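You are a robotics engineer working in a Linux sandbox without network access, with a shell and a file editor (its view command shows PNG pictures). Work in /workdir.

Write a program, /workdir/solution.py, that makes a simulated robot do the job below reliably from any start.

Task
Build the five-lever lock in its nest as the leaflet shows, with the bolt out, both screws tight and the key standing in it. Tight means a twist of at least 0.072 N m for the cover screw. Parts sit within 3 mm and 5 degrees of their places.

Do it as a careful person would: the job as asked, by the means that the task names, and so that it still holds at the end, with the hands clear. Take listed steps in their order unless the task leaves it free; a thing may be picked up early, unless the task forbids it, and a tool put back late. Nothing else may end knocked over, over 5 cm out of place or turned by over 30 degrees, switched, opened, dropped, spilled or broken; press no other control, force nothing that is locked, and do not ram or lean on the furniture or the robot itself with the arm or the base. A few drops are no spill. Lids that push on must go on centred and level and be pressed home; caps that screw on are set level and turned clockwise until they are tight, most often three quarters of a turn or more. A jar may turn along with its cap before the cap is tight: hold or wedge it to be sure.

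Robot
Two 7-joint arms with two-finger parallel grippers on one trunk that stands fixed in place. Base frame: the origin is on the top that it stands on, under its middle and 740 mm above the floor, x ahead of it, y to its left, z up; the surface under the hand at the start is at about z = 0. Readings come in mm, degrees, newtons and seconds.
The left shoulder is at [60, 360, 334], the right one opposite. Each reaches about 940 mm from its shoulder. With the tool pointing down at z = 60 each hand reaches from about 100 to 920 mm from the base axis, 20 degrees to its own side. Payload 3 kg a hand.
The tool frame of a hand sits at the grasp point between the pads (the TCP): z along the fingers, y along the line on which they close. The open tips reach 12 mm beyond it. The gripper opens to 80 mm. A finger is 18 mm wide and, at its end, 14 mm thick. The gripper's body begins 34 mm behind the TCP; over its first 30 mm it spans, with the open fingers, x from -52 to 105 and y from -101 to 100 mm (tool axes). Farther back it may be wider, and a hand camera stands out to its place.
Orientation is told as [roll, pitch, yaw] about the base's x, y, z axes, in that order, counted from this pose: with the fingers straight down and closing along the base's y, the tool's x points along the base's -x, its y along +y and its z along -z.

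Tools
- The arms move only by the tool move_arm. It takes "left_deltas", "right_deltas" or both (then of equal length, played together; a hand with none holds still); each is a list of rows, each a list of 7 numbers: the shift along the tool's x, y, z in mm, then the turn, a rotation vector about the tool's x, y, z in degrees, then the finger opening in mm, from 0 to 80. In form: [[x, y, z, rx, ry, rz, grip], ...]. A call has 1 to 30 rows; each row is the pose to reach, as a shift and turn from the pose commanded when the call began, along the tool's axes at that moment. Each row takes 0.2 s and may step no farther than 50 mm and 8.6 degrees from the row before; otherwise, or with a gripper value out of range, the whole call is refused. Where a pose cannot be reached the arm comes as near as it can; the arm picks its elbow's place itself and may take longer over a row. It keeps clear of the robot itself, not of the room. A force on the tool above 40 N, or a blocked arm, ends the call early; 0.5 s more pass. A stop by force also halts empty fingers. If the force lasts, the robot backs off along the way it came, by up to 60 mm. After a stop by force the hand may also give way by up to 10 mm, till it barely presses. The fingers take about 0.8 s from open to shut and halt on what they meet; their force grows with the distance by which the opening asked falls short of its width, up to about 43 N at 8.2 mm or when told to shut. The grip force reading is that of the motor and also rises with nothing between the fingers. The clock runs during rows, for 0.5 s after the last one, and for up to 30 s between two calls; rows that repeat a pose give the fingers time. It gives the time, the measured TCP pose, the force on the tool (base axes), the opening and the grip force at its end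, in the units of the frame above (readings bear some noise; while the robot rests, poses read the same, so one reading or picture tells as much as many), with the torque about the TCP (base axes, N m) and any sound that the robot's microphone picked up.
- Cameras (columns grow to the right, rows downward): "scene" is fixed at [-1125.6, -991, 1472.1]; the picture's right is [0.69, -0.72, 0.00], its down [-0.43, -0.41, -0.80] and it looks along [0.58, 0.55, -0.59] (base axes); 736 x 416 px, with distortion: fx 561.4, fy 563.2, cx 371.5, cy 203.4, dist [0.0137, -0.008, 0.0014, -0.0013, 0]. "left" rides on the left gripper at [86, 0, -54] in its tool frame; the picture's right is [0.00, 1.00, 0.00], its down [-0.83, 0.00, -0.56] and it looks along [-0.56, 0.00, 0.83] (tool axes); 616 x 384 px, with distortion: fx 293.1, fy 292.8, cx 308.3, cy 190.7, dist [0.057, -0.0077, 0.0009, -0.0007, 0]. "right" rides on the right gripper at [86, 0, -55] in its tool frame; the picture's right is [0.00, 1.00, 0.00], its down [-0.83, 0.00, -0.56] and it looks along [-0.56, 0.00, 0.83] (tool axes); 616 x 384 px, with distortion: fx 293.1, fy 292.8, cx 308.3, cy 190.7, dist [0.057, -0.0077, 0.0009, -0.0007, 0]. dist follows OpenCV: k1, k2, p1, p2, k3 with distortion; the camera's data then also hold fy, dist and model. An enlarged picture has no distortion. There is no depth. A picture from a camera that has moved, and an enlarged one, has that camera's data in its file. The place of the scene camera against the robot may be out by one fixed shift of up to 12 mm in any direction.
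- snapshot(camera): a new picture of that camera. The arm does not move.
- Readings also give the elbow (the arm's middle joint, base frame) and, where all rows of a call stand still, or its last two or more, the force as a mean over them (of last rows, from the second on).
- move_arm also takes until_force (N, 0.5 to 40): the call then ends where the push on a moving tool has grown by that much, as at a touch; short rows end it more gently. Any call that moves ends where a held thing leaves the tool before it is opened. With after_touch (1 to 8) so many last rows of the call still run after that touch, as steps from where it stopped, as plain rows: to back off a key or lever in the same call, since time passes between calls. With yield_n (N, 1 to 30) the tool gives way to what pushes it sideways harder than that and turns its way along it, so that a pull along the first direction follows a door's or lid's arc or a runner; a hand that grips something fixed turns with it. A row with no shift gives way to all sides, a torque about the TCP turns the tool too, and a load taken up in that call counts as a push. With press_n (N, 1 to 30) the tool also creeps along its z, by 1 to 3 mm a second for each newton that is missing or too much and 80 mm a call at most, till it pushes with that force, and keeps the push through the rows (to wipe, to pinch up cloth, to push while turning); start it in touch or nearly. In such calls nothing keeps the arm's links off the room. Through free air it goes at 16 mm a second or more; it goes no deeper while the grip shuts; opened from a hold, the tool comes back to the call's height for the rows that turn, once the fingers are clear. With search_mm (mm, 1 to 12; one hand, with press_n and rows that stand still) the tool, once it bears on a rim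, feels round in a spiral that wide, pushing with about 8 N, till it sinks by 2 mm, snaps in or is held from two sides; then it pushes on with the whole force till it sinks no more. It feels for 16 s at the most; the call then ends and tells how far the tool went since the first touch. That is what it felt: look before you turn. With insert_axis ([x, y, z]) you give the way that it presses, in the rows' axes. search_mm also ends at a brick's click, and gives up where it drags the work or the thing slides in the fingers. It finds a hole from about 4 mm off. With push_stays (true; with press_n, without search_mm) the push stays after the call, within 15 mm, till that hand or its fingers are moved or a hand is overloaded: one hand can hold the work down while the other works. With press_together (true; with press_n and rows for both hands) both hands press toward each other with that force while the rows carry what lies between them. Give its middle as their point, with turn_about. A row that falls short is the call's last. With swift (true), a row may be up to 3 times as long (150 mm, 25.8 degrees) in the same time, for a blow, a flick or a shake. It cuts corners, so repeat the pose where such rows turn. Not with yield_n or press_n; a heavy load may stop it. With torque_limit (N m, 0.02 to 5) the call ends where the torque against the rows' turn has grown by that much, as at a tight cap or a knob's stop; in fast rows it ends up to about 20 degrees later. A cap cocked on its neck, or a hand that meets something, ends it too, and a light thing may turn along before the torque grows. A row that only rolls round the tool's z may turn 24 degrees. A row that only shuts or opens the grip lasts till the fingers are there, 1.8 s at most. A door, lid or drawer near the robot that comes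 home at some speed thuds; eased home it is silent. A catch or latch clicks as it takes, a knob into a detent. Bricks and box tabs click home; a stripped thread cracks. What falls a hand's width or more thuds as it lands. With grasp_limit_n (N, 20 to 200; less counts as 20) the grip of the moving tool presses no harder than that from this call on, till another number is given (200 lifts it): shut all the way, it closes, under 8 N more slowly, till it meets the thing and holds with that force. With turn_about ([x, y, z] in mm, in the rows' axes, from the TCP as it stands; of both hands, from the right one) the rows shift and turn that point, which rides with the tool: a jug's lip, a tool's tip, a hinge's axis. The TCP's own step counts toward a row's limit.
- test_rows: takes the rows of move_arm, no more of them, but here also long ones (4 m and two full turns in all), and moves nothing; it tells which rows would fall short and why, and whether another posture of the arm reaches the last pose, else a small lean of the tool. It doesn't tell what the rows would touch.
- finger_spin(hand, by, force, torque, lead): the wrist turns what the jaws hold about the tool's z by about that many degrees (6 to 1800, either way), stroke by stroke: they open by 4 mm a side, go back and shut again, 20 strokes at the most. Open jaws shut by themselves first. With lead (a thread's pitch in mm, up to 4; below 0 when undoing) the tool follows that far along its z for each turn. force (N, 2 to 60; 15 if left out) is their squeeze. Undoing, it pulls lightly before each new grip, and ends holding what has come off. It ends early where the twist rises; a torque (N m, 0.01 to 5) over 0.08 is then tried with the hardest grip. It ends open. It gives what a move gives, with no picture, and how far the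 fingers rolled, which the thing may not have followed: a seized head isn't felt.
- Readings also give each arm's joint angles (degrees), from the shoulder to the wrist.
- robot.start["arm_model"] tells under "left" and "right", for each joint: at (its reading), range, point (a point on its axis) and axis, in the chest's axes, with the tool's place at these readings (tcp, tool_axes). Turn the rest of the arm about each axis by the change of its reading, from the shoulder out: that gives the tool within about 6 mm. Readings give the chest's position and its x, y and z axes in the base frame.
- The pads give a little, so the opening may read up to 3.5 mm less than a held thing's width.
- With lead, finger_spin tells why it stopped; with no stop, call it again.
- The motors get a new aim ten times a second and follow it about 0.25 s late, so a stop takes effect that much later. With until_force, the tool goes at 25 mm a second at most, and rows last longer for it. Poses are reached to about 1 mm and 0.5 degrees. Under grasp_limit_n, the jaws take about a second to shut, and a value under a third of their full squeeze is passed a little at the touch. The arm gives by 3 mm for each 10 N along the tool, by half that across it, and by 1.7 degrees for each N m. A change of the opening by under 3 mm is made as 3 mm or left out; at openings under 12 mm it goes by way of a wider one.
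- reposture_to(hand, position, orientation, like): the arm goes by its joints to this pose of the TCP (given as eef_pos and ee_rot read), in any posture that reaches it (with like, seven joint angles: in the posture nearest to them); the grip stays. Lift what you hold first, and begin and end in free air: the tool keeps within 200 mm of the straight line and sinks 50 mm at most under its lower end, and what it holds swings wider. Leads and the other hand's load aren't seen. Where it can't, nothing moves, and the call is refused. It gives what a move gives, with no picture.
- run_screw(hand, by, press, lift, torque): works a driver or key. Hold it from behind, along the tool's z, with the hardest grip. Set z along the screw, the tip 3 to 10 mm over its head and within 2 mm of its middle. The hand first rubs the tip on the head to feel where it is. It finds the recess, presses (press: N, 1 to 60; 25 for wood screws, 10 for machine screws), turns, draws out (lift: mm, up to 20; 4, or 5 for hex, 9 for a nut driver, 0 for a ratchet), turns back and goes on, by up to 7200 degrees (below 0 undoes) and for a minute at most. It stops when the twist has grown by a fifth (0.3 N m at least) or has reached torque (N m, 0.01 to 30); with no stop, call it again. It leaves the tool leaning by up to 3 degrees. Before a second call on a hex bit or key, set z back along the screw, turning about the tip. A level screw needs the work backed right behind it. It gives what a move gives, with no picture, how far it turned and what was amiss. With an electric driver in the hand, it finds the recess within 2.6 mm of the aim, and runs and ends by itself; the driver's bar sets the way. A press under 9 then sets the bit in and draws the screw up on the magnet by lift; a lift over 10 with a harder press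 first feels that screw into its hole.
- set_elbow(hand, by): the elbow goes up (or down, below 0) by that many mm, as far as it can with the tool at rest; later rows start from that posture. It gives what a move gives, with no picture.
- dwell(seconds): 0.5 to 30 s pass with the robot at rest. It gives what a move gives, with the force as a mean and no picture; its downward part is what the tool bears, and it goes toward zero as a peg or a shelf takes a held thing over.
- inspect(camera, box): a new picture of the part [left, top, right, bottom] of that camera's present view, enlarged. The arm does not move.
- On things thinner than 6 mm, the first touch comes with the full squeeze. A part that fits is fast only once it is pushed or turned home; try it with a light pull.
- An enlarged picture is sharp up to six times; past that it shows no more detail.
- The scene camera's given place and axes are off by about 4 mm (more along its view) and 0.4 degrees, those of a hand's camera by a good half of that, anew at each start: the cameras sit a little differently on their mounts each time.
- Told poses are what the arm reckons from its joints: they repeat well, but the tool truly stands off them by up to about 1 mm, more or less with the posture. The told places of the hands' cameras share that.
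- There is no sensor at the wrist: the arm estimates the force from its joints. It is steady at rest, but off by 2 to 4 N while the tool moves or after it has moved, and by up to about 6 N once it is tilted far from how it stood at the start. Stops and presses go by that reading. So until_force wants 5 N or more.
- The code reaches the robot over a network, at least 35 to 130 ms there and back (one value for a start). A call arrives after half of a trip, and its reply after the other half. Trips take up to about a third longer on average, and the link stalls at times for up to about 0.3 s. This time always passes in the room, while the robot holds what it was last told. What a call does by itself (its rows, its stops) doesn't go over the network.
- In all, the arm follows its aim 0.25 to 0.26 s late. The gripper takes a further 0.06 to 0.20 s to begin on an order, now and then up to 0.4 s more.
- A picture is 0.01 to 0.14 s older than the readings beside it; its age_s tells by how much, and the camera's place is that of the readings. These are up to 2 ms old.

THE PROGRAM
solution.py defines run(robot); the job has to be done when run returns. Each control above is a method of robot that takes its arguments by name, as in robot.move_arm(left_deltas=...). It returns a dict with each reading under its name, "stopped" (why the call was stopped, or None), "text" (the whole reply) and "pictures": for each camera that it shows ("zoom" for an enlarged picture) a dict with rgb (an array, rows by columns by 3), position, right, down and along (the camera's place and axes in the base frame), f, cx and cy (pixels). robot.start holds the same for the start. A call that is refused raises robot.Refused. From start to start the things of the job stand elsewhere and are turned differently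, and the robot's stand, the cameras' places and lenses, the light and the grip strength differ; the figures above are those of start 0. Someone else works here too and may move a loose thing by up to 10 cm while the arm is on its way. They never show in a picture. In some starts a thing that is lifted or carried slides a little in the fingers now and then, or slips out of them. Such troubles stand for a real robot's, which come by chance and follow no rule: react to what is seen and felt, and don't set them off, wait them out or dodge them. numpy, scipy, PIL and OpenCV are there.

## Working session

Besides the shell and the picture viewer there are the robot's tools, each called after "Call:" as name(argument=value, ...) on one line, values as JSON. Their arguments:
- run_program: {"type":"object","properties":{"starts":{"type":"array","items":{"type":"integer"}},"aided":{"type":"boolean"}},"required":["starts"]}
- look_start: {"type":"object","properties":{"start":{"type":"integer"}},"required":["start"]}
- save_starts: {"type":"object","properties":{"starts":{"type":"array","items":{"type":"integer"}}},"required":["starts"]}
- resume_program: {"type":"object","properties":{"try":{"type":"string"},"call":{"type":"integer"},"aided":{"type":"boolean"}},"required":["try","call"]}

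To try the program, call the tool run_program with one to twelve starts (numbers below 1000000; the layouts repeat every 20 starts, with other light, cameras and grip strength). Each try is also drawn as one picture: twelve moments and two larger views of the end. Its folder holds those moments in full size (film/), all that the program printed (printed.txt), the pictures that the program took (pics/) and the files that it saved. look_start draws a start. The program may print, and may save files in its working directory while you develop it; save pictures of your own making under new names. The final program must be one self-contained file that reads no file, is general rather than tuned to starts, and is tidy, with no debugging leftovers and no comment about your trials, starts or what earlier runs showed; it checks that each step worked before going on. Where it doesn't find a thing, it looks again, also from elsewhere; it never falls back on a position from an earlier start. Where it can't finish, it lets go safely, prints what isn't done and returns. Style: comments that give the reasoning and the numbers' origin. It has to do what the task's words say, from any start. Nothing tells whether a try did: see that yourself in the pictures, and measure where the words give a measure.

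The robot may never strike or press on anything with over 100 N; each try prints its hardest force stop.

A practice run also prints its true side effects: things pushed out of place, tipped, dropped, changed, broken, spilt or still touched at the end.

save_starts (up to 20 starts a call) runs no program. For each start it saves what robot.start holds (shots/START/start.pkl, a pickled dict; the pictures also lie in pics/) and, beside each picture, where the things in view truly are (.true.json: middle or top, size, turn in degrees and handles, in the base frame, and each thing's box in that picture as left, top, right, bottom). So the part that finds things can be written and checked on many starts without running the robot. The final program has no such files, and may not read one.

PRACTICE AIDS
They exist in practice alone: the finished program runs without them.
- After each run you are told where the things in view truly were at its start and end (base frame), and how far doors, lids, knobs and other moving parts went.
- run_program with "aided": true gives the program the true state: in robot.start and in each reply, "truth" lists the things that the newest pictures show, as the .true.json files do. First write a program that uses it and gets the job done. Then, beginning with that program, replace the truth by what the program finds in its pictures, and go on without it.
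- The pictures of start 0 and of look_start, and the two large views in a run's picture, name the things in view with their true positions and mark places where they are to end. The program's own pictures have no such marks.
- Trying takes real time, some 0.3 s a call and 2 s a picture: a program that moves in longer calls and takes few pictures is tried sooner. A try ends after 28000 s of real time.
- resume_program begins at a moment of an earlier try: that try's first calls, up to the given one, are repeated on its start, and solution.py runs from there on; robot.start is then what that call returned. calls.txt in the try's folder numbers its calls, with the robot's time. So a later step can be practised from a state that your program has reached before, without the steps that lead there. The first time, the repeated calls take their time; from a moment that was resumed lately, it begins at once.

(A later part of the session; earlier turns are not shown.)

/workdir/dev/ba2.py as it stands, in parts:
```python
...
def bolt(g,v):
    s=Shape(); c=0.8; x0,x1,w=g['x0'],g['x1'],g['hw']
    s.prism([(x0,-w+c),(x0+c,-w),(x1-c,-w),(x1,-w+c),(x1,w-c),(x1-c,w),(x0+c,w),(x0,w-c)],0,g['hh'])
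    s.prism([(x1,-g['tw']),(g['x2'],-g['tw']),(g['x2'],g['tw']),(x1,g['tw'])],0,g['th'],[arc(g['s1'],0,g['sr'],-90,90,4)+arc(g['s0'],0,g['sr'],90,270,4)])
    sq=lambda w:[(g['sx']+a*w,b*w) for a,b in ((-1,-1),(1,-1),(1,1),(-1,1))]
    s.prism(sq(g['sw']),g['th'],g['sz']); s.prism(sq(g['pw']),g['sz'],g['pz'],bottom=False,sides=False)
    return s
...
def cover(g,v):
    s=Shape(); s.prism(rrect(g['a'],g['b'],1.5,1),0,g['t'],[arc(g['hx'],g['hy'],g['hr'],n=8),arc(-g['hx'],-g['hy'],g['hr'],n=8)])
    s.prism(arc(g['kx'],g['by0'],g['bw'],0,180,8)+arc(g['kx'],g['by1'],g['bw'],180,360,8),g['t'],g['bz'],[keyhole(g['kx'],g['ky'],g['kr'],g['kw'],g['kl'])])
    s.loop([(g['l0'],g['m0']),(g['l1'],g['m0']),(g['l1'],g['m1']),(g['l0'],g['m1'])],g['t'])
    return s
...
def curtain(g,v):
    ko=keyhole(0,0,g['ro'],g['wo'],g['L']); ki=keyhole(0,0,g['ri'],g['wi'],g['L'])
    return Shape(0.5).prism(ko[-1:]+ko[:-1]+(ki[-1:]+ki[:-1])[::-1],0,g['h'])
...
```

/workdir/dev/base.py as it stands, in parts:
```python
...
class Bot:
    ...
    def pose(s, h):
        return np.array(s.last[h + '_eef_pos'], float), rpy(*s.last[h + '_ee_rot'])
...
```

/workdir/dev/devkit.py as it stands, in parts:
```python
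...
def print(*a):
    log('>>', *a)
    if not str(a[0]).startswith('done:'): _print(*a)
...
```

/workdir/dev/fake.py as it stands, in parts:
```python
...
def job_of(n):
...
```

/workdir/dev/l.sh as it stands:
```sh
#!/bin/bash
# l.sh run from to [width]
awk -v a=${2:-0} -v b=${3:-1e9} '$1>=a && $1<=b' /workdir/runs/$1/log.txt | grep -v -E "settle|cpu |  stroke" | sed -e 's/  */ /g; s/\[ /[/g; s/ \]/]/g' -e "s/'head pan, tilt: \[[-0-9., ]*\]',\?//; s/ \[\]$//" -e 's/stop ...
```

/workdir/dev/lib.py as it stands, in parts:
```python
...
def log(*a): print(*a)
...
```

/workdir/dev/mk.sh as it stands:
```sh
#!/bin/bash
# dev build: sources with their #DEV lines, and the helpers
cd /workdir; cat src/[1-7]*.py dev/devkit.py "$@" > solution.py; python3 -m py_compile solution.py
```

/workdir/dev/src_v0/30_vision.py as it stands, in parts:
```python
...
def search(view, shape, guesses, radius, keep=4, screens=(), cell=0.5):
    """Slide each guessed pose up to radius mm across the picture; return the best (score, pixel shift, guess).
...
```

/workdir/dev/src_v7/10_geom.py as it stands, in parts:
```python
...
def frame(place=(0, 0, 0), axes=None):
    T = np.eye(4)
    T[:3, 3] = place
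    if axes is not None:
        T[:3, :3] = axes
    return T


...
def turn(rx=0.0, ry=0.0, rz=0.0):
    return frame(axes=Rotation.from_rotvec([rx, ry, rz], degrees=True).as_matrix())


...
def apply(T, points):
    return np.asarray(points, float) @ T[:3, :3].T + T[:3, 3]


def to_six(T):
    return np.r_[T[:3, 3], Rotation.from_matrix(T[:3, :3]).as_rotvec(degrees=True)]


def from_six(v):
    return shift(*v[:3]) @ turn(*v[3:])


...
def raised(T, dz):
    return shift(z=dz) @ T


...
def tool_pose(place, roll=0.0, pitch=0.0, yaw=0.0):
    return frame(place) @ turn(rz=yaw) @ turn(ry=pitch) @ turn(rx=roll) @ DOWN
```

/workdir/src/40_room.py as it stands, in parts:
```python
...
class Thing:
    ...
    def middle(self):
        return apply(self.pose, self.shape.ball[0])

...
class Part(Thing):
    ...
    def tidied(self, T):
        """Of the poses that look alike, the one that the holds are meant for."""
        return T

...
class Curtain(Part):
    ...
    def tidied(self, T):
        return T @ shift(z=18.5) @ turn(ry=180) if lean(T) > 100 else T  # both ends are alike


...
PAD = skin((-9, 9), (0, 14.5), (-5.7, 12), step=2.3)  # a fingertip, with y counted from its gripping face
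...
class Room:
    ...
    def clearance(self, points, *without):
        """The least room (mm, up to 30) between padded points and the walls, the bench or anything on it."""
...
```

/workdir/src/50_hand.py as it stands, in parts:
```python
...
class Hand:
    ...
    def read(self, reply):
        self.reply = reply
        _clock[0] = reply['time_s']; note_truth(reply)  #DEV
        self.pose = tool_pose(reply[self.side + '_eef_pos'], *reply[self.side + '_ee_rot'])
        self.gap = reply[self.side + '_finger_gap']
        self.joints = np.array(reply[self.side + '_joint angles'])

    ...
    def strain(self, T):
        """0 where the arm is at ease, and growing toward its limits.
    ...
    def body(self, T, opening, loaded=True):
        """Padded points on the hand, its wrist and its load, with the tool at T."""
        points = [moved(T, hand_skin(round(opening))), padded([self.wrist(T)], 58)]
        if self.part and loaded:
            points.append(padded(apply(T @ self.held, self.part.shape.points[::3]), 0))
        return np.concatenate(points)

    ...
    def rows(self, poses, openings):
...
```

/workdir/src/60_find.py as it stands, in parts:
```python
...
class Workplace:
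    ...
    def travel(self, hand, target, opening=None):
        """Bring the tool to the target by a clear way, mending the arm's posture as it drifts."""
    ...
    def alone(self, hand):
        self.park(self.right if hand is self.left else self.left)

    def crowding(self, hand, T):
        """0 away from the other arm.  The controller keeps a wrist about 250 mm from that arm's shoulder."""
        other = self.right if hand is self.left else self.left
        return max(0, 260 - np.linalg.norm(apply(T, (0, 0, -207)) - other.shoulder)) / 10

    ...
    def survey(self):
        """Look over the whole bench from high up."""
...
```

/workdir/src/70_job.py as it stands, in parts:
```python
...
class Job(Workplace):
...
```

```bash
cd /workdir; dev/l.sh 058_start177 427 520 210 | sed -n 14,60p; tail -5 runs/058_start177/log.txt | cut -c1-200; ls runs/058_start177; cat dev/p8.py; cat dev/fake.py
```

```text
 475.5 test left  row 12, 13, 14, 15 (row 12: meets the robot's body; short by 12.0 mm;AP)
 475.5 test right  row 9, 10, 11, 12, 13 (row 9: joint 4 at its end; short by 33.0 mm;AP)
 475.5 test left  row 11, 12, 13, 14 (row 11: meets the other arm; short by 29.0 mm;AP)
 475.5 test right  row 11, 12, 13 (row 11: meets the robot's body; short by 12.0 mm;AP)
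 475.5 test left  row 11, 12, 13, 14, 15 (row 11: meets the other arm; short by 29.0 mm;AP)
 475.5 test left  row 11, 12, 13, 14 (row 11: meets the other arm; short by 48.0 mm;AP)
 475.5 test left  row 11, 12, 13, 14 (row 11: meets the other arm; short by 29.0 mm;AP)
 475.5 test left  row 11, 12, 13, 14 (row 11: meets the other arm; short by 48.0 mm;AP)
 475.5 test left  row 11, 12, 13, 14, 15 (row 11: meets the robot's body; short by 28.0 mm;AP)
 475.5 test left  row 11, 12, 13, 14 (row 11: meets the other arm; short by 37.0 mm;AP)
 475.5 >> no hand can grasp the screw 2
 498.9 071_round_screw_2 truth
 498.9 spot 0.16 [182.03 -364.52 0.]
 498.9 072_screw_2 q 0.69 [182.23 -364.75 4.4 -104.11 19.48 128.38] 
 505.2 073_screw_2_stereo q 0.69 [182.23 -364.67 4.33 -101.81 17.84 127.95] flat
 505.2 look_round 1.51
 505.2 plan screw 2 left hold (0, 0, 1.5) pitch -15 yaw -178 -> -30 lean 15 cost 20.5 room 2.1 2.4 [313.29 -271.9 4.5 20.13 75.12 -25.31]
2196.6    test left left hand would fall short: row 11, 12, 13, 14 (row 11: the arm would meet the other arm; short by 48.0 mm and 1.0 degrees; another posture of the arm reaches the last pose)
2196.6    test left left hand would fall short: row 11, 12, 13, 14, 15 (row 11: the arm would meet the other arm; short by 28.0 mm and 5.0 degrees; another posture of the arm reaches the last pose)
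2196.6 >> no hand can grasp the screw 2
2196.6 >> could not put in the screw 2
2196.6 >> not done: put in the screw 2, tighten the screw 1, tighten the screw 2, put in the key
001_case.jpg
001_case.pkl
002_key.jpg
002_key.pkl
003_key.jpg
003_key.pkl
004_screw_1.jpg
004_screw_1.pkl
005_screw_2.jpg
005_screw_2.pkl
006_panorama.jpg
006_panorama.pkl
007_panorama.jpg
007_panorama.pkl
008_bolt.jpg
008_bolt.pkl
009_bolt_stereo.jpg
009_bolt_stereo.pkl
010_case_first.jpg
010_case_first.pkl
011_case.jpg
011_case.pkl
012_bolt_held.jpg
012_bolt_held.pkl
013_bolt.jpg
013_bolt.pkl
014_red_lever.jpg
014_red_lever.pkl
015_red_lever_stereo.jpg
015_red_lever_stereo.pkl
016_case_first.jpg
016_case_first.pkl
017_case.jpg
017_case.pkl
018_red_lever_held.jpg
018_red_lever_held.pkl
019_red_lever.jpg
019_red_lever.pkl
020_green_lever.jpg
020_green_lever.pkl
021_green_lever_stereo.jpg
021_green_lever_stereo.pkl
022_round_green_lever.jpg
022_round_green_lever.pkl
023_green_lever.jpg
023_green_lever.pkl
024_green_lever_stereo.jpg
024_green_lever_stereo.pkl
025_blue_lever_under.jpg
025_blue_lever_under.pkl
026_green_lever.jpg
026_green_lever.pkl
027_green_lever_stereo.jpg
027_green_lever_stereo.pkl
028_case_first.jpg
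028_case_first.pkl
029_case.jpg
029_case.pkl
030_green_lever_held.jpg
030_green_lever_held.pkl
031_green_lever.jpg
031_green_lever.pkl
032_white_lever.jpg
032_white_lever.pkl
033_white_lever_stereo.jpg
033_white_lever_stereo.pkl
034_case_first.jpg
034_case_first.pkl
035_case.jpg
035_case.pkl
036_white_lever_held.jpg
036_white_lever_held.pkl
037_white_lever.jpg
037_white_lever.pkl
038_blue_lever.jpg
038_blue_lever.pkl
039_blue_lever_stereo.jpg
039_blue_lever_stereo.pkl
040_case_first.jpg
040_case_first.pkl
041_case.jpg
041_case.pkl
042_blue_lever_held.jpg
042_blue_lever_held.pkl
043_blue_lever.jpg
043_blue_lever.pkl
044_black_lever.jpg
044_black_lever.pkl
045_black_lever_stereo.jpg
045_black_lever_stereo.pkl
046_case_first.jpg
046_case_first.pkl
047_case.jpg
047_case.pkl
048_black_lever_held.jpg
048_black_lever_held.pkl
049_black_lever.jpg
049_black_lever.pkl
050_curtain.jpg
050_curtain.pkl
051_curtain_stereo.jpg
051_curtain_stereo.pkl
052_case_first.jpg
052_case_first.pkl
053_case.jpg
053_case.pkl
054_curtain_held.jpg
054_curtain_held.pkl
055_curtain.jpg
055_curtain.pkl
056_cover.jpg
056_cover.pkl
057_cover_stereo.jpg
057_cover_stereo.pkl
058_case_first.jpg
058_case_first.pkl
059_case.jpg
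059_case.pkl
060_cover_held.jpg
060_cover_held.pkl
061_cover.jpg
061_cover.pkl
062_screw_1.jpg
062_screw_1.pkl
063_screw_1_stereo.jpg
063_screw_1_stereo.pkl
064_case_first.jpg
064_case_first.pkl
065_case.jpg
065_case.pkl
066_screw_1_held.jpg
066_screw_1_held.pkl
067_screw_1.jpg
067_screw_1.pkl
068_round_screw_2.jpg
068_round_screw_2.pkl
069_screw_2.jpg
069_screw_2.pkl
070_screw_2_stereo.jpg
070_screw_2_stereo.pkl
071_round_screw_2.jpg
071_round_screw_2.pkl
072_screw_2.jpg
072_screw_2.pkl
073_screw_2_stereo.jpg
073_screw_2_stereo.pkl
074_round_screw_2.jpg
074_round_screw_2.pkl
075_screw_2.jpg
075_screw_2.pkl
076_screw_2_stereo.jpg
076_screw_2_stereo.pkl
077_round_screw_2.jpg
077_round_screw_2.pkl
078_screw_2.jpg
078_screw_2.pkl
079_screw_2_stereo.jpg
079_screw_2_stereo.pkl
080_round_screw_2.jpg
080_round_screw_2.pkl
081_screw_2.jpg
081_screw_2.pkl
082_screw_2_stereo.jpg
082_screw_2_stereo.pkl
083_round_screw_2.jpg
083_round_screw_2.pkl
084_screw_2.jpg
084_screw_2.pkl
085_screw_2_stereo.jpg
085_screw_2_stereo.pkl
086_round_screw_2.jpg
086_round_screw_2.pkl
087_screw_2.jpg
087_screw_2.pkl
088_screw_2_stereo.jpg
088_screw_2_stereo.pkl
089_round_screw_2.jpg
089_round_screw_2.pkl
090_screw_2.jpg
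090_screw_2.pkl
091_screw_2_stereo.jpg
091_screw_2_stereo.pkl
092_round_screw_2.jpg
092_round_screw_2.pkl
093_screw_2.jpg
093_screw_2.pkl
094_screw_2_stereo.jpg
094_screw_2_stereo.pkl
095_round_screw_2.jpg
095_round_screw_2.pkl
096_screw_2.jpg
096_screw_2.pkl
097_screw_2_stereo.jpg
097_screw_2_stereo.pkl
098_round_screw_2.jpg
098_round_screw_2.pkl
099_screw_2.jpg
099_screw_2.pkl
100_screw_2_stereo.jpg
100_screw_2_stereo.pkl
101_round_screw_2.jpg
101_round_screw_2.pkl
102_screw_2.jpg
102_screw_2.pkl
103_screw_2_stereo.jpg
103_screw_2_stereo.pkl
104_round_screw_2.jpg
104_round_screw_2.pkl
105_screw_2.jpg
105_screw_2.pkl
106_screw_2_stereo.jpg
106_screw_2_stereo.pkl
107_round_screw_2.jpg
107_round_screw_2.pkl
108_screw_2.jpg
108_screw_2.pkl
109_screw_2_stereo.jpg
109_screw_2_stereo.pkl
110_round_screw_2.jpg
110_round_screw_2.pkl
111_screw_2.jpg
111_screw_2.pkl
112_screw_2_stereo.jpg
112_screw_2_stereo.pkl
113_round_screw_2.jpg
113_round_screw_2.pkl
114_screw_2.jpg
114_screw_2.pkl
115_screw_2_stereo.jpg
115_screw_2_stereo.pkl
116_round_screw_2.jpg
116_round_screw_2.pkl
117_screw_2.jpg
117_screw_2.pkl
118_screw_2_stereo.jpg
118_screw_2_stereo.pkl
119_round_screw_2.jpg
119_round_screw_2.pkl
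120_screw_2.jpg
120_screw_2.pkl
121_screw_2_stereo.jpg
121_screw_2_stereo.pkl
122_round_screw_2.jpg
122_round_screw_2.pkl
123_screw_2.jpg
123_screw_2.pkl
124_screw_2_stereo.jpg
124_screw_2_stereo.pkl
125_round_screw_2.jpg
125_round_screw_2.pkl
126_screw_2.jpg
126_screw_2.pkl
127_screw_2_stereo.jpg
127_screw_2_stereo.pkl
128_round_screw_2.jpg
128_round_screw_2.pkl
129_screw_2.jpg
129_screw_2.pkl
130_screw_2_stereo.jpg
130_screw_2_stereo.pkl
131_round_screw_2.jpg
131_round_screw_2.pkl
132_screw_2.jpg
132_screw_2.pkl
133_screw_2_stereo.jpg
133_screw_2_stereo.pkl
134_round_screw_2.jpg
134_round_screw_2.pkl
135_screw_2.jpg
135_screw_2.pkl
136_screw_2_stereo.jpg
136_screw_2_stereo.pkl
137_round_screw_2.jpg
137_round_screw_2.pkl
138_screw_2.jpg
138_screw_2.pkl
139_screw_2_stereo.jpg
139_screw_2_stereo.pkl
140_round_screw_2.jpg
140_round_screw_2.pkl
141_screw_2.jpg
141_screw_2.pkl
142_screw_2_stereo.jpg
142_screw_2_stereo.pkl
143_round_screw_2.jpg
143_round_screw_2.pkl
144_screw_2.jpg
144_screw_2.pkl
145_screw_2_stereo.jpg
145_screw_2_stereo.pkl
146_round_screw_2.jpg
146_round_screw_2.pkl
147_screw_2.jpg
147_screw_2.pkl
148_screw_2_stereo.jpg
148_screw_2_stereo.pkl
149_round_screw_2.jpg
149_round_screw_2.pkl
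150_screw_2.jpg
150_screw_2.pkl
151_screw_2_stereo.jpg
151_screw_2_stereo.pkl
152_round_screw_2.jpg
152_round_screw_2.pkl
153_screw_2.jpg
153_screw_2.pkl
154_screw_2_stereo.jpg
154_screw_2_stereo.pkl
calls.txt
film
film.png
log.txt
pics
printed.txt
solution.py
exec(open('dev/fake.py').read())
def tell(part):
    t=time.time(); goals=job.spare_goals(part,part.flats,part.goals(job.case.pose))
    for gs in (part.goals(job.case.pose),goals):
        print('  ',[(plan.hand.side,plan.hold.skew,plan.hold.width,plan.pitch,round(heading(G@DOWN)),round(plan.cost)) for plan,G,P in itertools.islice((w for i,w in enumerate(job.plans(part,gs)) if i%8==0),3)],'%.0f s'%(time.time()-t))
    w=job.ways_out(part,goals); print('  ',[x[1][:2].round().tolist() for x in w[:5]],'%.0f s'%(time.time()-t))
    p=job.presses(part); print('  ',len(p),[(h.side,round(heading(T@DOWN)),round(lean(T@DOWN)),o) for h,T,o in p[:6]],'%.0f s'%(time.time()-t))
    c=[(step[:2].round().tolist(),h.side,round(heading(T@DOWN))) for a,step in w for h,T,o in p if all(job.room.clearance(h.body(shift(*(s*step))@T,o),part)>1 for s in (1,.7,.4))][:3] if len(p)<20 else ''
    print('  ',c)
for n,six in ((17,[182.4,-365,4.5,-101.2,18.8,127.2]),(13,[241.07,-355.34,4.22,-49.39,65.34,62.04]),(16,[222.01,-282.04,4.33,36.65,70.69,-46.08])):
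    job=job_of(n); s=job.screws[0]; s.pose=s.tidied(from_six(six)); print(n)
    job.cover.pose=None; job.bolt.pose=None; job.curtain.pose=None; job.case.shape=SHUT_CASE; tell(s)
exec(open('/workdir/dev/lib.py').read())
class Fake:
    Refused=KeyError
    def __init__(s,n): s.start=loadp(f'/workdir/shots/{n}/start.pkl')
def job_of(n):
    job=Job(Fake(n)); screws=list(job.screws)
    extra=[dict(name='lock case',centre=(303,{15:98,17:-52}[n],0),yaw=-90)] if n in (15,17) else []
    for t in truth_of(n)+extra:
        c,a,name=np.array(t['centre'],float),t['yaw'],t['name']
        T=frame((c[0],c[1],0))@turn(rz=a)
        if name=='lock case':
            job.case.pose=job.nest.pose=T; job.room.corner=T@ROOM_CORNER; job.rack.pose=shift(3,255)@T; job.block.pose=shift(-40,-345)@T
        elif name=='deadbolt': job.bolt.pose=T
        elif name.endswith('dot lever'): next(l for l in job.levers if l.colour==name.split('-')[0]).pose=T@shift(22.5,-5.5,12)
        elif 'curtain' in name: job.curtain.pose=T@shift(0,1.95)
        elif name=='lock cover': job.cover.pose=T
        elif name=='lever key': job.key.pose=T@shift(0,0,3)
        elif name=='cover screw' and screws:
            s=screws.pop(0); s.pose=frame((c[0],c[1],c[2]-4))@turn(rz=a+180)@shift(3.5)@s.rests[0]
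        elif name=='leaflet': job.leaflet.pose=T@turn(rz=90)
        elif name=='stock carton': job.carton.pose=T
        elif 'screwdriver' in name: job.driver.pose=T@turn(rz=180)@shift(-102)@job.driver.rests[0]
    return job
def job_from(f, layout, name):
    """the job as it stood at a kept picture; name: the part that was fitted in it"""
    job=Job(Fake(layout)); v=loadv(f); left=list(v.scr)
    part=next(p for p in job.parts if p.name==name)
    for thing in job.room.things:
        if thing is part: thing.pose=v.poses[0][1]; continue
        i=next((i for i,(s,T) in enumerate(left) if s is thing.shape),None)
        if i is not None: thing.pose=left.pop(i)[1]
    job.room.corner=job.case.pose@ROOM_CORNER
    job.done={p for p in job.parts if p is not part and p.pose is not None and job.in_lock(p.pose)}
    return job,part
```

```bash
cd /workdir; export OPENBLAS_NUM_THREADS=1; cat dev/lib.py; cat dev/devkit.py; cat dev/d3.py
```

```text
import sys,glob,pickle,os,time,json
for f in sorted(glob.glob('/workdir/src/[1-7]*.py')): exec(compile(open(f).read(),f,'exec'))
_clock=[0]
def log(*a): print(*a)
def keep(*a): pass
def keep_all(*a): pass
def show(*a): pass
def note_truth(*a): pass
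def keep_round(*a): pass
def mishap(h,p,o): return p,o
import types
SHAPES={k:v for k,v in [*globals().items(),*LEVERS.items()] if isinstance(v,Shape)}
def loadp(f): return pickle.load(open(f,'rb'))
def overlay(view, items, S=2):
    im=cv2.resize(view.rgb[...,::-1],None,fx=S,fy=S,interpolation=cv2.INTER_CUBIC)
    for it in items:
        shape,T=it[:2]; col=it[2] if len(it)>2 else (0,255,0)
        k=view.visible(shape,T, it[3] if len(it)>3 else ())
        for u,v in view.project(apply(T,shape.points[k])):
            cv2.circle(im,(int(round(((u+.5)*S-.5)*16)),int(round(((v+.5)*S-.5)*16))),14,col,-1,cv2.LINE_AA,4)
    return im
def stack(ims, cols, out):
    h=max(i.shape[0] for i in ims); w=max(i.shape[1] for i in ims); rows=(len(ims)+cols-1)//cols
    W=np.zeros((rows*h,cols*w,3),np.uint8)
    for k,i in enumerate(ims): W[k//cols*h:k//cols*h+i.shape[0],k%cols*w:k%cols*w+i.shape[1]]=i
    cv2.imwrite(out,W)
np.set_printoptions(precision=2,suppress=True,linewidth=160)

def loadv(f):
    d=loadp(f); p=d['pic']
    if 'png' in p: p['rgb']=cv2.imdecode(p['png'],1)
    v=View(p,d['eye'],types.SimpleNamespace(gap=d['gap']),d['tool']); v.poses=d['poses']; v.scr=[(SHAPES[n],T) for n,T in d.get('screens',[]) if n]
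    return v
def truth_of(s):
    out={}
    for f in sorted(glob.glob(f'/workdir/shots/{s%20}/pics/*.true.json')):
        tr=json.load(open(f)); tr=tr if isinstance(tr,list) else tr.get('things',tr)
        for t in tr: out[(t['name'],tuple(t['centre']))]=t
    return list(out.values())

def pano(tiles, full):
    """offline stand-in for Hand.panorama"""
    f=2*full.focal; c=(full.centre+.5)*2-.5; size=full.size*2
    rgb=cv2.resize(full.rgb,tuple(size),interpolation=cv2.INTER_CUBIC)
    for t in tiles:
        k=f/t.focal; M=np.array([[k,0,c[0]-k*t.centre[0]],[0,k,c[1]-k*t.centre[1]]])
        cv2.warpAffine(t.rgb,M,tuple(size),rgb,cv2.INTER_LINEAR,cv2.BORDER_TRANSPARENT)
    v=View(dict(rgb=rgb,f=f,cx=c[0],cy=c[1]),full.eye,full.hand,full.tool)
    return v
def survey_of(s):
    fs=sorted(glob.glob(f'/workdir/runs/037_start{s}/0*.pkl')); V=[loadv(f) for f in fs]
    return V[0],V[1],pano(V[3:7],V[2]),pano(V[8:12],V[7])

# ---- development helpers (never part of the final program)
import pickle, os, time
np.set_printoptions(precision=2, suppress=True, linewidth=200)
_n, _clock = [0], [0]
_print = print
def log(*a):
    with open('log.txt', 'a') as f: _print('%6.1f' % _clock[0], *a, file=f)
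def print(*a):
    log('>>', *a)
    if not str(a[0]).startswith('done:'): _print(*a)
def overlay(view, items, S=1):
    im = cv2.resize(view.rgb[..., ::-1], None, fx=S, fy=S, interpolation=cv2.INTER_CUBIC)
    for it in items:
        shape, T = it[:2]; col = it[2] if len(it) > 2 else (0, 255, 0)
        k = view.visible(shape, T, it[3] if len(it) > 3 else ())
        for u, v in view.project(apply(T, shape.points[k])):
            cv2.circle(im, (int(round(((u + .5) * S - .5) * 16)), int(round(((v + .5) * S - .5) * 16))), 9, col, -1, cv2.LINE_AA, 4)
    return im
def _name(name):
    _n[0] += 1
    return '%03d_%s' % (_n[0], name.replace(' ', '_'))
def _shape_names():
    return {id(v): k for k, v in [*globals().items(), *LEVERS.items()] if isinstance(v, Shape)}
def keep_all(view, name, items, screens=()):
    name = _name(name); names = _shape_names()
    cv2.imwrite(name + '.jpg', overlay(view, items), [1, 90])
    pickle.dump(dict(pic=dict(png=cv2.imencode('.png', view.rgb)[1], f=view.focal, cx=view.centre[0], cy=view.centre[1]), eye=view.eye, tool=view.tool, gap=view.gap,
                     poses=[(names.get(id(it[0])), it[1]) for it in items], screens=[(names.get(id(s)), T) for s, T in screens]), open(name + '.pkl', 'wb'))
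    return name
def keep(view, name, fit, screens, note=''):
    name = keep_all(view, name, [(fit.shape, fit.pose, (0, 255, 0), screens)] if fit else [], screens)
    log('  ', name, *(['q %.2f' % fit.quality, to_six(fit.pose)] if fit else ['NONE']), note)
def keep_image(name, im): cv2.imwrite(_name(name) + '.png', np.clip(im, 0, 255).astype(np.uint8))
def extra(r):
    return [l[:160] for l in r['text'].split('\n') if not l.startswith(('left_', 'right_', 'chest', 'time_s', 'left joints', 'right joints', 'hardest press', 'stops so far'))]
def show(h, tag):
    log(tag, h.side, h.pose[:3, 3].round(1), 'miss', h.pose[:3, 3] - h.aim[:3, 3], 'F', h.reply[h.side + '_wrist_force'], 'gap', h.gap, h.reply[h.side + '_grasp_force'], 'q', np.round(h.joints).astype(int), extra(h.reply))
def checkpoint(job, name):
    log('cpu %.0f' % time.process_time())

ONLY, DROPS, AREA, TIGHTEN = None, {}, (95, 115), True
def skipped(part): return ONLY is not None and not any(w in part.name for w in ONLY)
_drops = collections.Counter(); _rng = [None]
def practice(job, part, task):
    if task == 'tighten' and not TIGHTEN:
        job.todo.pop(0); return True
def practice_drop(job, part, plan):
    """practice only: let the part fall somewhere round the lock"""
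    n = next((n for w, n in DROPS.items() if w in part.name), 0)
    hand = plan.hand
    if _drops[part.name] >= n or not job.in_lock(plan.goal): return
    if _rng[0] is None: _rng[0] = np.random.default_rng(int(abs(hand.mount[0, 3]) * 1e4))
    rng = _rng[0]
    for _ in range(30):
        T = between(hand.aim, plan.goal @ inv(hand.held), rng.uniform(0.4, 1))
        place = job.case.pose[:3, 3] + rng.uniform(-1, 1, 3) * (*AREA, 0)
        T = shift(*(place - apply(T @ hand.held, part.shape.ball[0]))) @ T
        while job.room.clearance(hand.body(T, hand.gap), part) < 10 or job.room.clearance(hand.body(shift(-15) @ T, hand.gap), part) < 10: T = raised(T, 3)
        T = raised(T, rng.uniform(0, 12))
        if hand.strain(T) < 1 and T[2, 3] < 160: break
    else: return
    _drops[part.name] += 1
    job.travel(hand, T)
    step = 10 * turn(rz=rng.uniform(0, 360))[:3, 0]
    part.pose, part.sure, hand.part = hand.pose @ hand.held, False, None
    log('  PRACTICE DROP', part.name, to_six(inv(job.case.pose) @ part.pose))
    job.tried.clear()
    hand.play([T, shift(*step) @ T, shift(*2 * step) @ T], max(hand.gap + 7, 14))
    raise Trouble('practice drop of the %s' % part.name)

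_truth = {}
def note_truth(reply):
    got = collections.defaultdict(list)
    for t in reply.get('truth') or []: got[t['name']].append(np.array(t['centre'], float))
    for k, v in got.items(): _truth[k] = (_clock[0], v)
def true_middles(part):
    word = {'bolt': 'deadbolt', 'cover': 'lock cover', 'key': 'lever key', 'curtain': 'keyhole curtain'}.get(part.name)
    word = word or ('cover screw' if 'screw' in part.name else part.name.replace(' ', '-dot '))
    t, v = _truth.get(word, (0, []))
    return v if _clock[0] - t < 1e-6 or t >= _last_drop[0] else []
_last_drop = [0]
def keep_round(sight, part, screens):
    name = keep_all(sight[0], 'round ' + part.name, [], screens)
    d = pickle.load(open(name + '.pkl', 'rb')); d.update(area=sight[1], truth=true_middles(part), last=part.pose); pickle.dump(d, open(name + '.pkl', 'wb'))
    log('  ', name, 'truth', *true_middles(part))
def watch_finder():
    """practice only: compare the finder with the truth, and help it out"""
    locate = Workplace.locate
    def checked(self, part):
        _last_drop[0] = _clock[0]; t0 = time.process_time()
        try: locate(self, part)
        except Trouble: pass
        truth = true_middles(part)
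        if not truth:
            log('  FINDER no truth')
            if part.pose is None: raise Trouble('not found')
            return
        off = 999 if part.pose is None else min(np.linalg.norm(part.middle() - c) for c in truth)
        log('  FINDER', 'ok' if off < 8 else 'FAILED', part.name, '%.1f' % off, 'truth', *truth, 'cpu %.0f' % (time.process_time() - t0))
        if off >= 8:
            c = min(truth, key=lambda c: np.linalg.norm(c - self.case.middle()))
            part.pose = None
            if not self.look_round(part, c, (16,), 110): raise Trouble('not found even with help')
    Workplace.locate = checked
def go_on_after_failures():
    build_in = Job.build_in
    def lenient(self, part, task):
        try: build_in(self, part, task)
        except Trouble as t:
            print('GAVE UP', t)
            if part.pose is None: part.pose = shift(900)
    Job.build_in = lenient
TRIES=7; TIGHTEN=False; AREA=(95,115)
_survey=Workplace.survey
def _s(self):
    global ONLY, DROPS
    _survey(self)
    if self.case.pose[1,3]<-40: ONLY=['cover','screw']
    else: ONLY=['curtain','cover','key']; DROPS={'curtain':1,'key':2}
Workplace.survey=_s
go_on_after_failures()
```

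View /workdir/runs/058_start177/film.png

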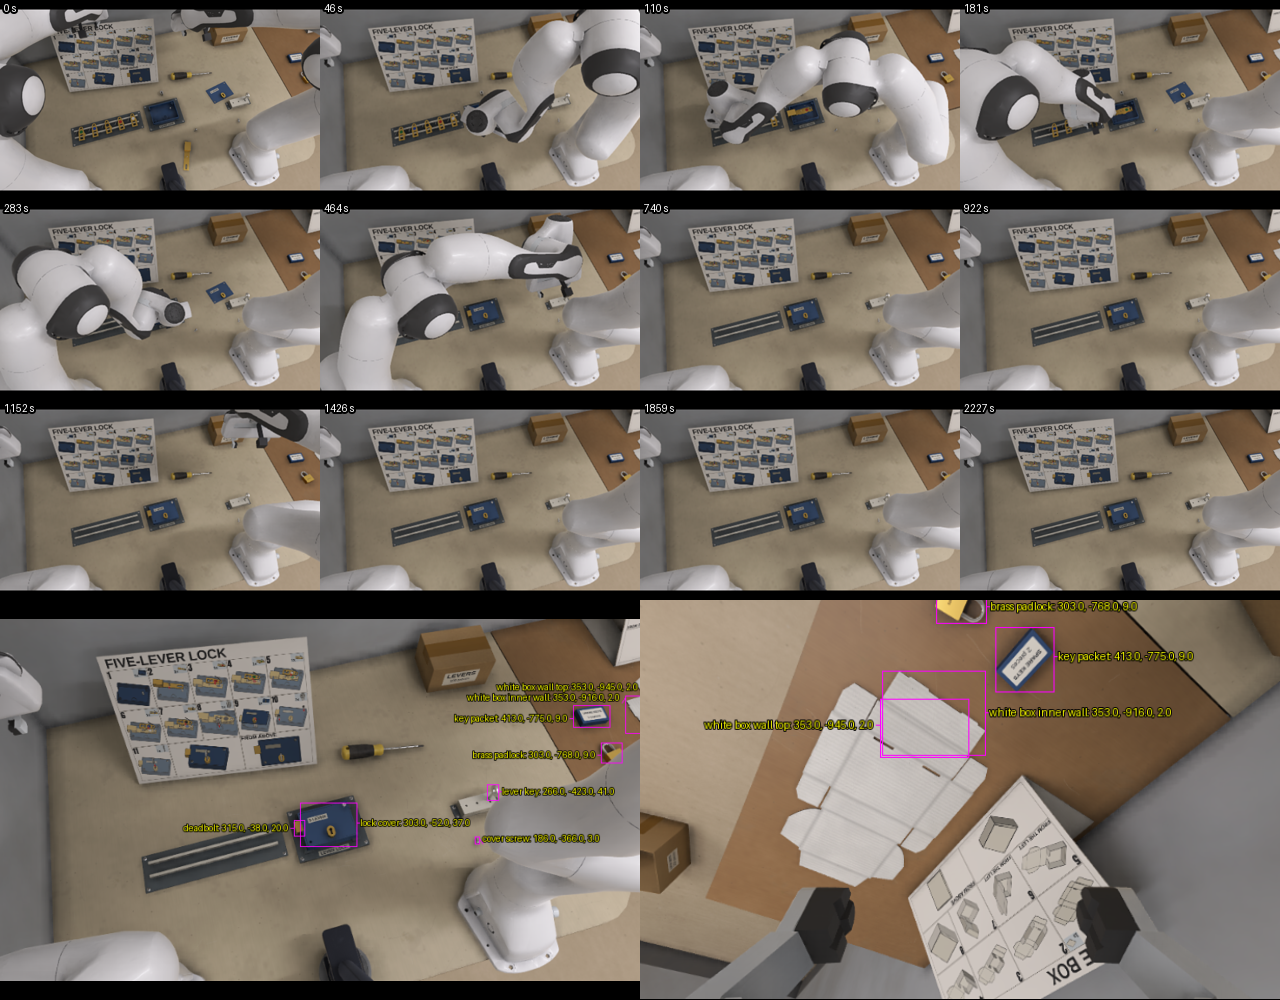

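```bash
cd /workdir; export OPENBLAS_NUM_THREADS=1; cp -r src dev/src_v8; cat > dev/q1.py <<'E'
def run(robot):
    job = Job(robot); job.survey()
    s = min(job.screws, key=lambda s: s.middle()[1])
    log('screw', to_six(s.pose))
    job.cover.pose = job.bolt.pose = job.curtain.pose = None
    points = apply(s.pose, s.shape.points)
    top = points[np.argmax(points[:, 2])]
    out = []
    for hand in job.hands:
        job.alone(hand)
        job.travel(hand, tool_pose((330, -330 if hand is job.right else -150, 150), pitch=30 if hand is job.right else 0), 80)
        for pitch, roll in itertools.product((0, 15, 25, 38, 46, -15, -30), (0, -15, 15, -30, 30)):
            tool = tool_pose((0, 0, 0), pitch=pitch, roll=roll)
            for yaw, opening in itertools.product(range(0, 360, 15), (0, 80)):
                for side in (-1, 1):
                    if side * roll < 0 or (side < 0 and not roll and not opening): continue
                    tips = apply(tool, (PAD + (0, opening / 2, 0)) * (1, side, 1))
                    low = tips[tips[:, 2] < tips[:, 2].min() + 0.1].mean(0)
                    T = frame(top) @ turn(rz=yaw) @ frame(-low) @ tool
                    if hand.strain(T) > 8 or job.crowding(hand, T) > 6: continue
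                    room = job.room.clearance(hand.body(raised(T, 1.2), opening), s)
                    if room < 0.5: continue
                    try: text = robot.test_rows(**hand.rows([T], [opening]))['text']
                    except robot.Refused as r: text = 'REFUSED ' + str(r)
                    log('probe', hand.side, pitch, roll, yaw, opening, side, 'strain %.1f crowd %.1f room %.1f' % (hand.strain(T), job.crowding(hand, T), room), text[:260].replace('\n', ' '))
E
python3 - <<'E'
exec(open('dev/fake.py').read())
job=job_of(17); s=job.screws[0]; s.pose=s.tidied(from_six([182.4,-365,4.5,-101.2,18.8,127.2]))
job.cover.pose=job.bolt.pose=job.curtain.pose=None
points = apply(s.pose, s.shape.points); top = points[np.argmax(points[:, 2])]
n=collections.Counter()
for hand in job.hands:
    for pitch, roll in itertools.product((0, 15, 25, 38, 46, -15, -30), (0, -15, 15, -30, 30)):
        tool = tool_pose((0, 0, 0), pitch=pitch, roll=roll)
        for yaw, opening in itertools.product(range(0, 360, 15), (0, 80)):
            for side in (-1, 1):
                tips = apply(tool, (PAD + (0, opening / 2, 0)) * (1, side, 1))
                low = tips[tips[:, 2] < tips[:, 2].min() + 0.1].mean(0)
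                T = frame(top) @ turn(rz=yaw) @ frame(-low) @ tool
                if hand.strain(T) > 8 or job.crowding(hand, T) > 6: continue
                room = job.room.clearance(hand.body(raised(T, 1.2), opening), s)
                if room>0.5: n[hand.side,pitch,roll,opening,side]+=1
print(n, sum(n.values()))
E
```

```text
Counter({('left', -30, -15, 80, 1): 4, ('left', -15, 0, 80, 1): 3, ('left', 25, 0, 80, -1): 2, ('left', 38, 0, 80, -1): 2, ('left', 38, -30, 80, 1): 2, ('left', -15, 0, 0, -1): 2, ('left', -15, 15, 0, -1): 2, ('left', -15, 15, 0, 1): 2, ('left', -15, 30, 0, -1): 2, ('left', -30, 0, 80, 1): 2, ('left', -30, 30, 80, -1): 2, ('right', 38, 0, 80, -1): 2, ('right', 38, 15, 80, -1): 2, ('right', 38, -30, 80, 1): 2, ('left', 0, 30, 0, -1): 1, ('left', 15, 0, 80, -1): 1, ('left', 15, -30, 0, 1): 1, ('left', 25, -15, 0, -1): 1, ('left', 38, -15, 80, 1): 1, ('left', 38, 15, 80, -1): 1, ('left', 46, 0, 80, -1): 1, ('left', -15, 0, 0, 1): 1, ('left', -15, -15, 0, 1): 1, ('left', -15, -15, 0, -1): 1, ('left', -15, 30, 80, -1): 1, ('left', -30, 15, 0, -1): 1, ('left', -30, 15, 0, 1): 1, ('left', -30, 15, 80, -1): 1, ('right', 38, -15, 80, 1): 1, ('right', 38, 30, 80, -1): 1, ('right', 46, 0, 80, -1): 1}) 48
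```

```bash
cd /workdir; export OPENBLAS_NUM_THREADS=1; python3 - <<'E'
s=open('dev/q1.py').read()
s=s.replace("        for pitch, roll in","        free = Room([t for t in job.room.things if t.name != 'arm'], job.room.corner)\n        for pitch, roll in")
s=s.replace("                    if room < 0.5: continue","                    if room < -12 or free.clearance(hand.body(raised(T, 1.2), opening), s) < 0.5: continue")
s=s.replace("(0, 15, 25, 38, 46, -15, -30)","(0, 15, 25, 32, 38, 46, 52, -15, -23, -30)")
open('dev/q1.py','w').write(s)
E
dev/mk.sh dev/q1.py
```

```text
(no output)
```

Call:
run_program(starts=[17])

```text
start 17: the program ran to its end; ended at 53 s after 91 calls; force stops 0; side effects: none; picture: runs/059_start17/film.png
truly, at the start (base frame, mm): deadbolt middle [98.0, -94.0, 9.0], turned 158.0 degrees; red-dot lever middle [310.0, 148.0, 13.0], turned 2.0 degrees; green-dot lever middle [310.0, 318.0, 13.0], turned -3.0 degrees; white-dot lever middle [310.0, 91.0, 13.0], turned 1.0 degrees; blue-dot lever middle [310.0, 263.0, 13.0], turned -1.0 degrees; black-dot lever middle [310.0, 204.0, 13.0], turned 3.0 degrees; keyhole curtain middle [404.0, -70.0, 9.0], turned -91.0 degrees; lock cover middle [339.0, -337.0, 7.0], turned -78.0 degrees; lever key middle [266.0, -423.0, 41.0], turned -90.0 degrees; leaflet middle [594.0, 120.0, 133.0], turned -98.0 degrees; stock carton middle [650.0, -490.0, 45.0], turned -95.0 degrees; yellow screwdriver middle [461.0, -238.0, 15.0], turned -97.0 degrees
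truly, at the end (base frame, mm): deadbolt middle [98.0, -94.0, 9.0], turned 158.0 degrees; red-dot lever middle [310.0, 148.0, 13.0], turned 2.0 degrees; green-dot lever middle [310.0, 318.0, 13.0], turned -3.0 degrees; white-dot lever middle [310.0, 91.0, 13.0], turned 1.0 degrees; blue-dot lever middle [310.0, 263.0, 13.0], turned -1.0 degrees; black-dot lever middle [310.0, 204.0, 13.0], turned 3.0 degrees; keyhole curtain middle [404.0, -70.0, 9.0], turned -91.0 degrees; lock cover middle [339.0, -337.0, 7.0], turned -78.0 degrees; lever key middle [266.0, -423.0, 41.0], turned -90.0 degrees; cover screw middle [186.0, -366.0, 3.0], turned -72.0 degrees; cover screw middle [193.0, -165.0, 4.0], turned 119.0 degrees; yellow screwdriver middle [461.0, -238.0, 15.0], turned -97.0 degrees; lock case middle [303.0, -52.0, 20.0], turned -90.0 degrees; stock carton middle [650.0, -490.0, 45.0], turned -95.0 degrees
truly, parts that move: white box inner wall turns from 90 (shut) to 0 (open) degrees: -0 at the start, -0 to -0 on the way, -0 at the end; white box wall top turns from 90 (shut) to 0 (open) degrees: -0 at the start, -0 to -0 on the way, -0 at the end
```

```bash
cd /workdir; grep -E "probe|screw " runs/059_start17/log.txt | sed -e 's/^ *[0-9.]* //; s/[a-z]* hand would fall short: row 1 (row 1: //; s/another posture of the arm reaches the last pose/AP/; s/the arm would meet/meets/; s/ and [0-9.]* degrees//; s/ (1 is at the shoulder)//' | cut -c1-170
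```

```text
screw [ 182.29 -365.46    4.57 -107.31    8.86  134.91]
probe left 15 0 285 80 -1 strain 3.0 crowd 4.7 room -11.4 meets the robot's body; short by 66.0 mm; no clear posture reaches the last pose from here)
probe left 15 0 300 80 -1 strain 2.1 crowd 4.3 room -8.7 meets the robot's body; short by 52.0 mm; no clear posture reaches the last pose from here; it does with the tool
probe left 15 0 315 80 -1 strain 1.0 crowd 4.2 room -0.2 meets the robot's body; short by 42.0 mm; no clear posture reaches the last pose from here; it does with the tool
probe left 15 0 330 80 -1 strain 0.0 crowd 4.4 room 1.7 meets the robot's body; short by 21.0 mm; no clear posture reaches the last pose from here; it does with the tool 
probe left 15 -15 315 0 -1 strain 0.7 crowd 3.4 room -2.1 meets the robot's body; short by 57.0 mm; no clear posture reaches the last pose from here)
probe left 25 0 15 80 1 strain 4.4 crowd 1.2 room -3.4 meets the other arm; short by 127.0 mm; no clear posture reaches the last pose from here)
probe left 25 0 315 80 -1 strain 3.4 crowd 1.2 room 7.6 meets the robot's body; short by 17.0 mm; no clear posture reaches the last pose from here; it does with the tool 
probe left 25 0 330 80 -1 strain 1.8 crowd 1.1 room 6.7 meets the robot's body; short by 14.0 mm; no clear posture reaches the last pose from here; it does with the tool 
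probe left 25 0 345 80 -1 strain 0.1 crowd 1.3 room -8.7 meets the robot's body; short by 47.0 mm; no clear posture reaches the last pose from here; it does with the tool
probe left 25 -15 315 0 -1 strain 2.8 crowd 0.6 room 2.5 meets the robot's body; short by 41.0 mm; no clear posture reaches the last pose from here)
probe left 32 0 0 0 1 strain 2.5 crowd 0.0 room -9.8 meets the robot's body; short by 91.0 mm; no clear posture reaches the last pose from here)
probe left 32 0 0 80 -1 strain 0.0 crowd 0.0 room -7.9 meets the robot's body; short by 54.0 mm; no clear posture reaches the last pose from here; it does with the tool t
probe left 32 0 330 80 -1 strain 3.2 crowd 0.0 room 7.2 every row is in reach
probe left 32 0 345 80 -1 strain 1.1 crowd 0.0 room 3.1 meets the robot's body; short by 32.0 mm; no clear posture reaches the last pose from here; it does with the tool 
probe left 32 -15 0 0 -1 strain 0.1 crowd 0.0 room -9.7 meets the robot's body; short by 78.0 mm; no clear posture reaches the last pose from here)
probe left 32 -15 330 0 -1 strain 2.5 crowd 0.0 room -1.7 meets the robot's body; short by 48.0 mm; no clear posture reaches the last pose from here)
probe left 32 -15 345 0 -1 strain 0.5 crowd 0.0 room -7.3 meets the robot's body; short by 66.0 mm; no clear posture reaches the last pose from here; it does with the too
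probe left 38 0 0 80 -1 strain 0.0 crowd 0.0 room 2.4 meets the robot's body; short by 40.0 mm; no clear posture reaches the last pose from here; it does with the tool tu
probe left 38 0 15 80 -1 strain 1.3 crowd 0.0 room -3.2 meets the robot's body; short by 60.0 mm; no clear posture reaches the last pose from here; it does with the tool 
probe left 46 0 15 80 -1 strain 1.3 crowd 0.0 room 6.9 meets the robot's body; short by 39.0 mm; no clear posture reaches the last pose from here; it does with the tool t
probe left 46 0 30 80 -1 strain 2.6 crowd 0.0 room -0.7 meets the robot's body; short by 56.0 mm; no clear posture reaches the last pose from here; it does with the tool 
probe left 52 0 15 80 -1 strain 1.3 crowd 0.0 room 3.0 meets the robot's body; short by 13.0 mm; no clear posture reaches the last pose from here; it does with the tool t
probe left -15 0 150 80 1 strain 0.0 crowd 4.4 room 4.9 meets the other arm; short by 157.0 mm; no clear posture reaches the last pose from here; it does with the tool tu
probe left -15 0 165 0 1 strain 1.0 crowd 5.8 room 0.3 meets the other arm; short by 193.0 mm; no clear posture reaches the last pose from here; it does with the tool tur
probe left -15 0 165 80 1 strain 0.0 crowd 4.8 room 5.1 meets the other arm; short by 165.0 mm; no clear posture reaches the last pose from here; it does with the tool tu
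probe left -15 0 180 0 1 strain 0.2 crowd 5.9 room 0.9 meets the other arm; short by 197.0 mm; no clear posture reaches the last pose from here)
probe left -15 0 180 80 1 strain 0.0 crowd 5.4 room 4.0 meets the other arm; short by 174.0 mm; no clear posture reaches the last pose from here; it does with the tool tu
probe left -15 -15 195 0 -1 strain 3.7 crowd 4.0 room 3.4 meets the robot's body; short by 40.0 mm; no clear posture reaches the last pose from here)
probe left -15 15 165 0 1 strain 0.0 crowd 4.2 room 2.8 meets the other arm; short by 181.0 mm; no clear posture reaches the last pose from here; it does with the tool tu
probe left -15 15 180 0 1 strain 0.0 crowd 5.0 room 0.9 meets the robot's body; short by 50.0 mm; no clear posture reaches the last pose from here; it does with the tool 
probe left -15 15 195 0 1 strain 0.0 crowd 6.0 room -4.5 meets the robot's body; short by 55.0 mm; no clear posture reaches the last pose from here)
probe left -23 0 150 80 1 strain 1.4 crowd 1.8 room 5.0 meets the other arm; short by 161.0 mm; AP)
probe left -23 0 165 0 1 strain 2.0 crowd 2.9 room 5.0 meets the other arm; short by 195.0 mm; no clear posture reaches the last pose from here; it does with the tool tur
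probe left -23 0 165 80 1 strain 0.0 crowd 2.0 room 5.1 meets the other arm; short by 167.0 mm; no clear posture reaches the last pose from here; it does with the tool tu
probe left -23 0 180 0 1 strain 0.8 crowd 2.9 room 5.0 meets the other arm; short by 198.0 mm; no clear posture reaches the last pose from here; it does with the tool tur
probe left -23 0 180 80 1 strain 0.0 crowd 2.5 room 7.4 meets the other arm; short by 174.0 mm; no clear posture reaches the last pose from here; it does with the tool tu
probe left -23 0 195 0 1 strain 0.0 crowd 3.2 room 4.1 meets the robot's body; short by 36.0 mm; no clear posture reaches the last pose from here; it does with the tool t
probe left -23 0 195 80 1 strain 0.0 crowd 3.4 room 4.0 meets the robot's body; short by 31.0 mm; no clear posture reaches the last pose from here; it does with the tool 
probe left -23 0 210 80 1 strain 0.0 crowd 4.4 room -7.3 meets the robot's body; short by 47.0 mm; no clear posture reaches the last pose from here)
probe left -23 15 180 0 1 strain 0.0 crowd 2.2 room 4.0 meets the robot's body; short by 34.0 mm; no clear posture reaches the last pose from here; it does with the tool 
probe left -23 15 195 0 1 strain 0.0 crowd 3.2 room 2.7 meets the robot's body; short by 42.0 mm; no clear posture reaches the last pose from here; it does with the tool 
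probe left -30 0 180 80 1 strain 0.0 crowd 0.0 room 7.7 meets the other arm; short by 175.0 mm; no clear posture reaches the last pose from here; it does with the tool tu
probe left -30 0 195 80 1 strain 0.0 crowd 0.7 room 8.2 meets the robot's body; short by 18.0 mm; no clear posture reaches the last pose from here; it does with the tool 
probe left -30 0 210 80 1 strain 0.0 crowd 1.8 room 0.4 meets the robot's body; short by 37.0 mm; no clear posture reaches the last pose from here)
probe left -30 15 195 0 1 strain 0.0 crowd 0.6 room 1.0 meets the robot's body; short by 29.0 mm; no clear posture reaches the last pose from here; it does with the tool 
probe right 38 0 0 80 -1 strain 3.7 crowd 0.0 room 2.4 joint 4 at its end; short by 35.0 mm; no clear posture reaches the last pose from here; it does with the tool turne
probe right 46 0 15 80 -1 strain 2.0 crowd 0.0 room 6.9 meets the robot's body; short by 29.0 mm; no clear posture reaches the last pose from here; it does with the tool 
probe right 46 0 30 80 -1 strain 2.8 crowd 0.0 room -0.7 meets the robot's body; short by 46.0 mm; no clear posture reaches the last pose from here; it does with the tool
probe right 46 0 60 0 1 strain 3.6 crowd 0.0 room -9.8 meets the robot's body; short by 33.0 mm; no clear posture reaches the last pose from here)
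probe right 46 -15 45 0 -1 strain 3.7 crowd 0.0 room -6.5 meets the robot's body; short by 38.0 mm; no clear posture reaches the last pose from here)
probe right 46 15 315 0 1 strain 3.4 crowd 0.0 room -5.1 meets the robot's body; short by 38.0 mm; no clear posture reaches the last pose from here; it does with the tool
probe right 52 0 15 80 -1 strain 0.4 crowd 0.0 room 3.0 meets the robot's body; short by 10.0 mm; no clear posture reaches the last pose from here; it does with the tool 
probe right 52 -15 45 0 -1 strain 2.1 crowd 0.0 room 0.1 meets the robot's body; short by 36.0 mm; no clear posture reaches the last pose from here)
```

```bash
cd /workdir; export OPENBLAS_NUM_THREADS=1; cat > dev/q2.py <<'E'
import re
def run(robot):
    job = Job(robot); job.survey()
    foot = [t for t in job.room.things if t.name == 'arm'][1]
    out = []
    for hand in job.hands:
        job.alone(hand)
        job.travel(hand, tool_pose((380, -330, 150), pitch=40) if hand is job.right else tool_pose((300, -150, 150)), 80)
        cases = [(b, p, y, o, z) for b in (0, 30, 60, 90) for p in (0, 15, 32, 46) for y in (-90, -60, -30, 0, 30, 60) for o in (14, 80) for z in (18,)] if hand is job.left else \
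                [(b, p, y, o, 18) for b in (0, 30) for p in (46, 54) for y in (-30, -15, 0, 15, 30, 45) for o in (14, 80)]
        for bearing, pitch, yaw, opening, z in cases:
            if hand is job.left and bearing > 40 and pitch > 20: continue
            d = turn(rz=bearing)[:3, 0]
            poses = [tool_pose(foot.pose[:3, 3] + r * d + z * Z, pitch=pitch, yaw=yaw) for r in np.arange(265, 119, -5)]
            if hand.strain(poses[0]) > 10: continue
            try: text = robot.test_rows(**hand.rows(poses, [opening] * len(poses)))['text']
            except robot.Refused as r: text = 'REFUSED ' + str(r)
            m = re.search(r'\(row (\d+): (.*?); short by ([\d.]+)', text)
            out.append((hand.side, bearing, pitch, yaw, opening, m and (int(m[1]), m[2], float(m[3])), m and poses[int(m[1]) - 1], d))
    pickle.dump((foot.pose, out), open('probe.pkl', 'wb'))
E
dev/mk.sh dev/q2.py
```

```text
(no output)
```

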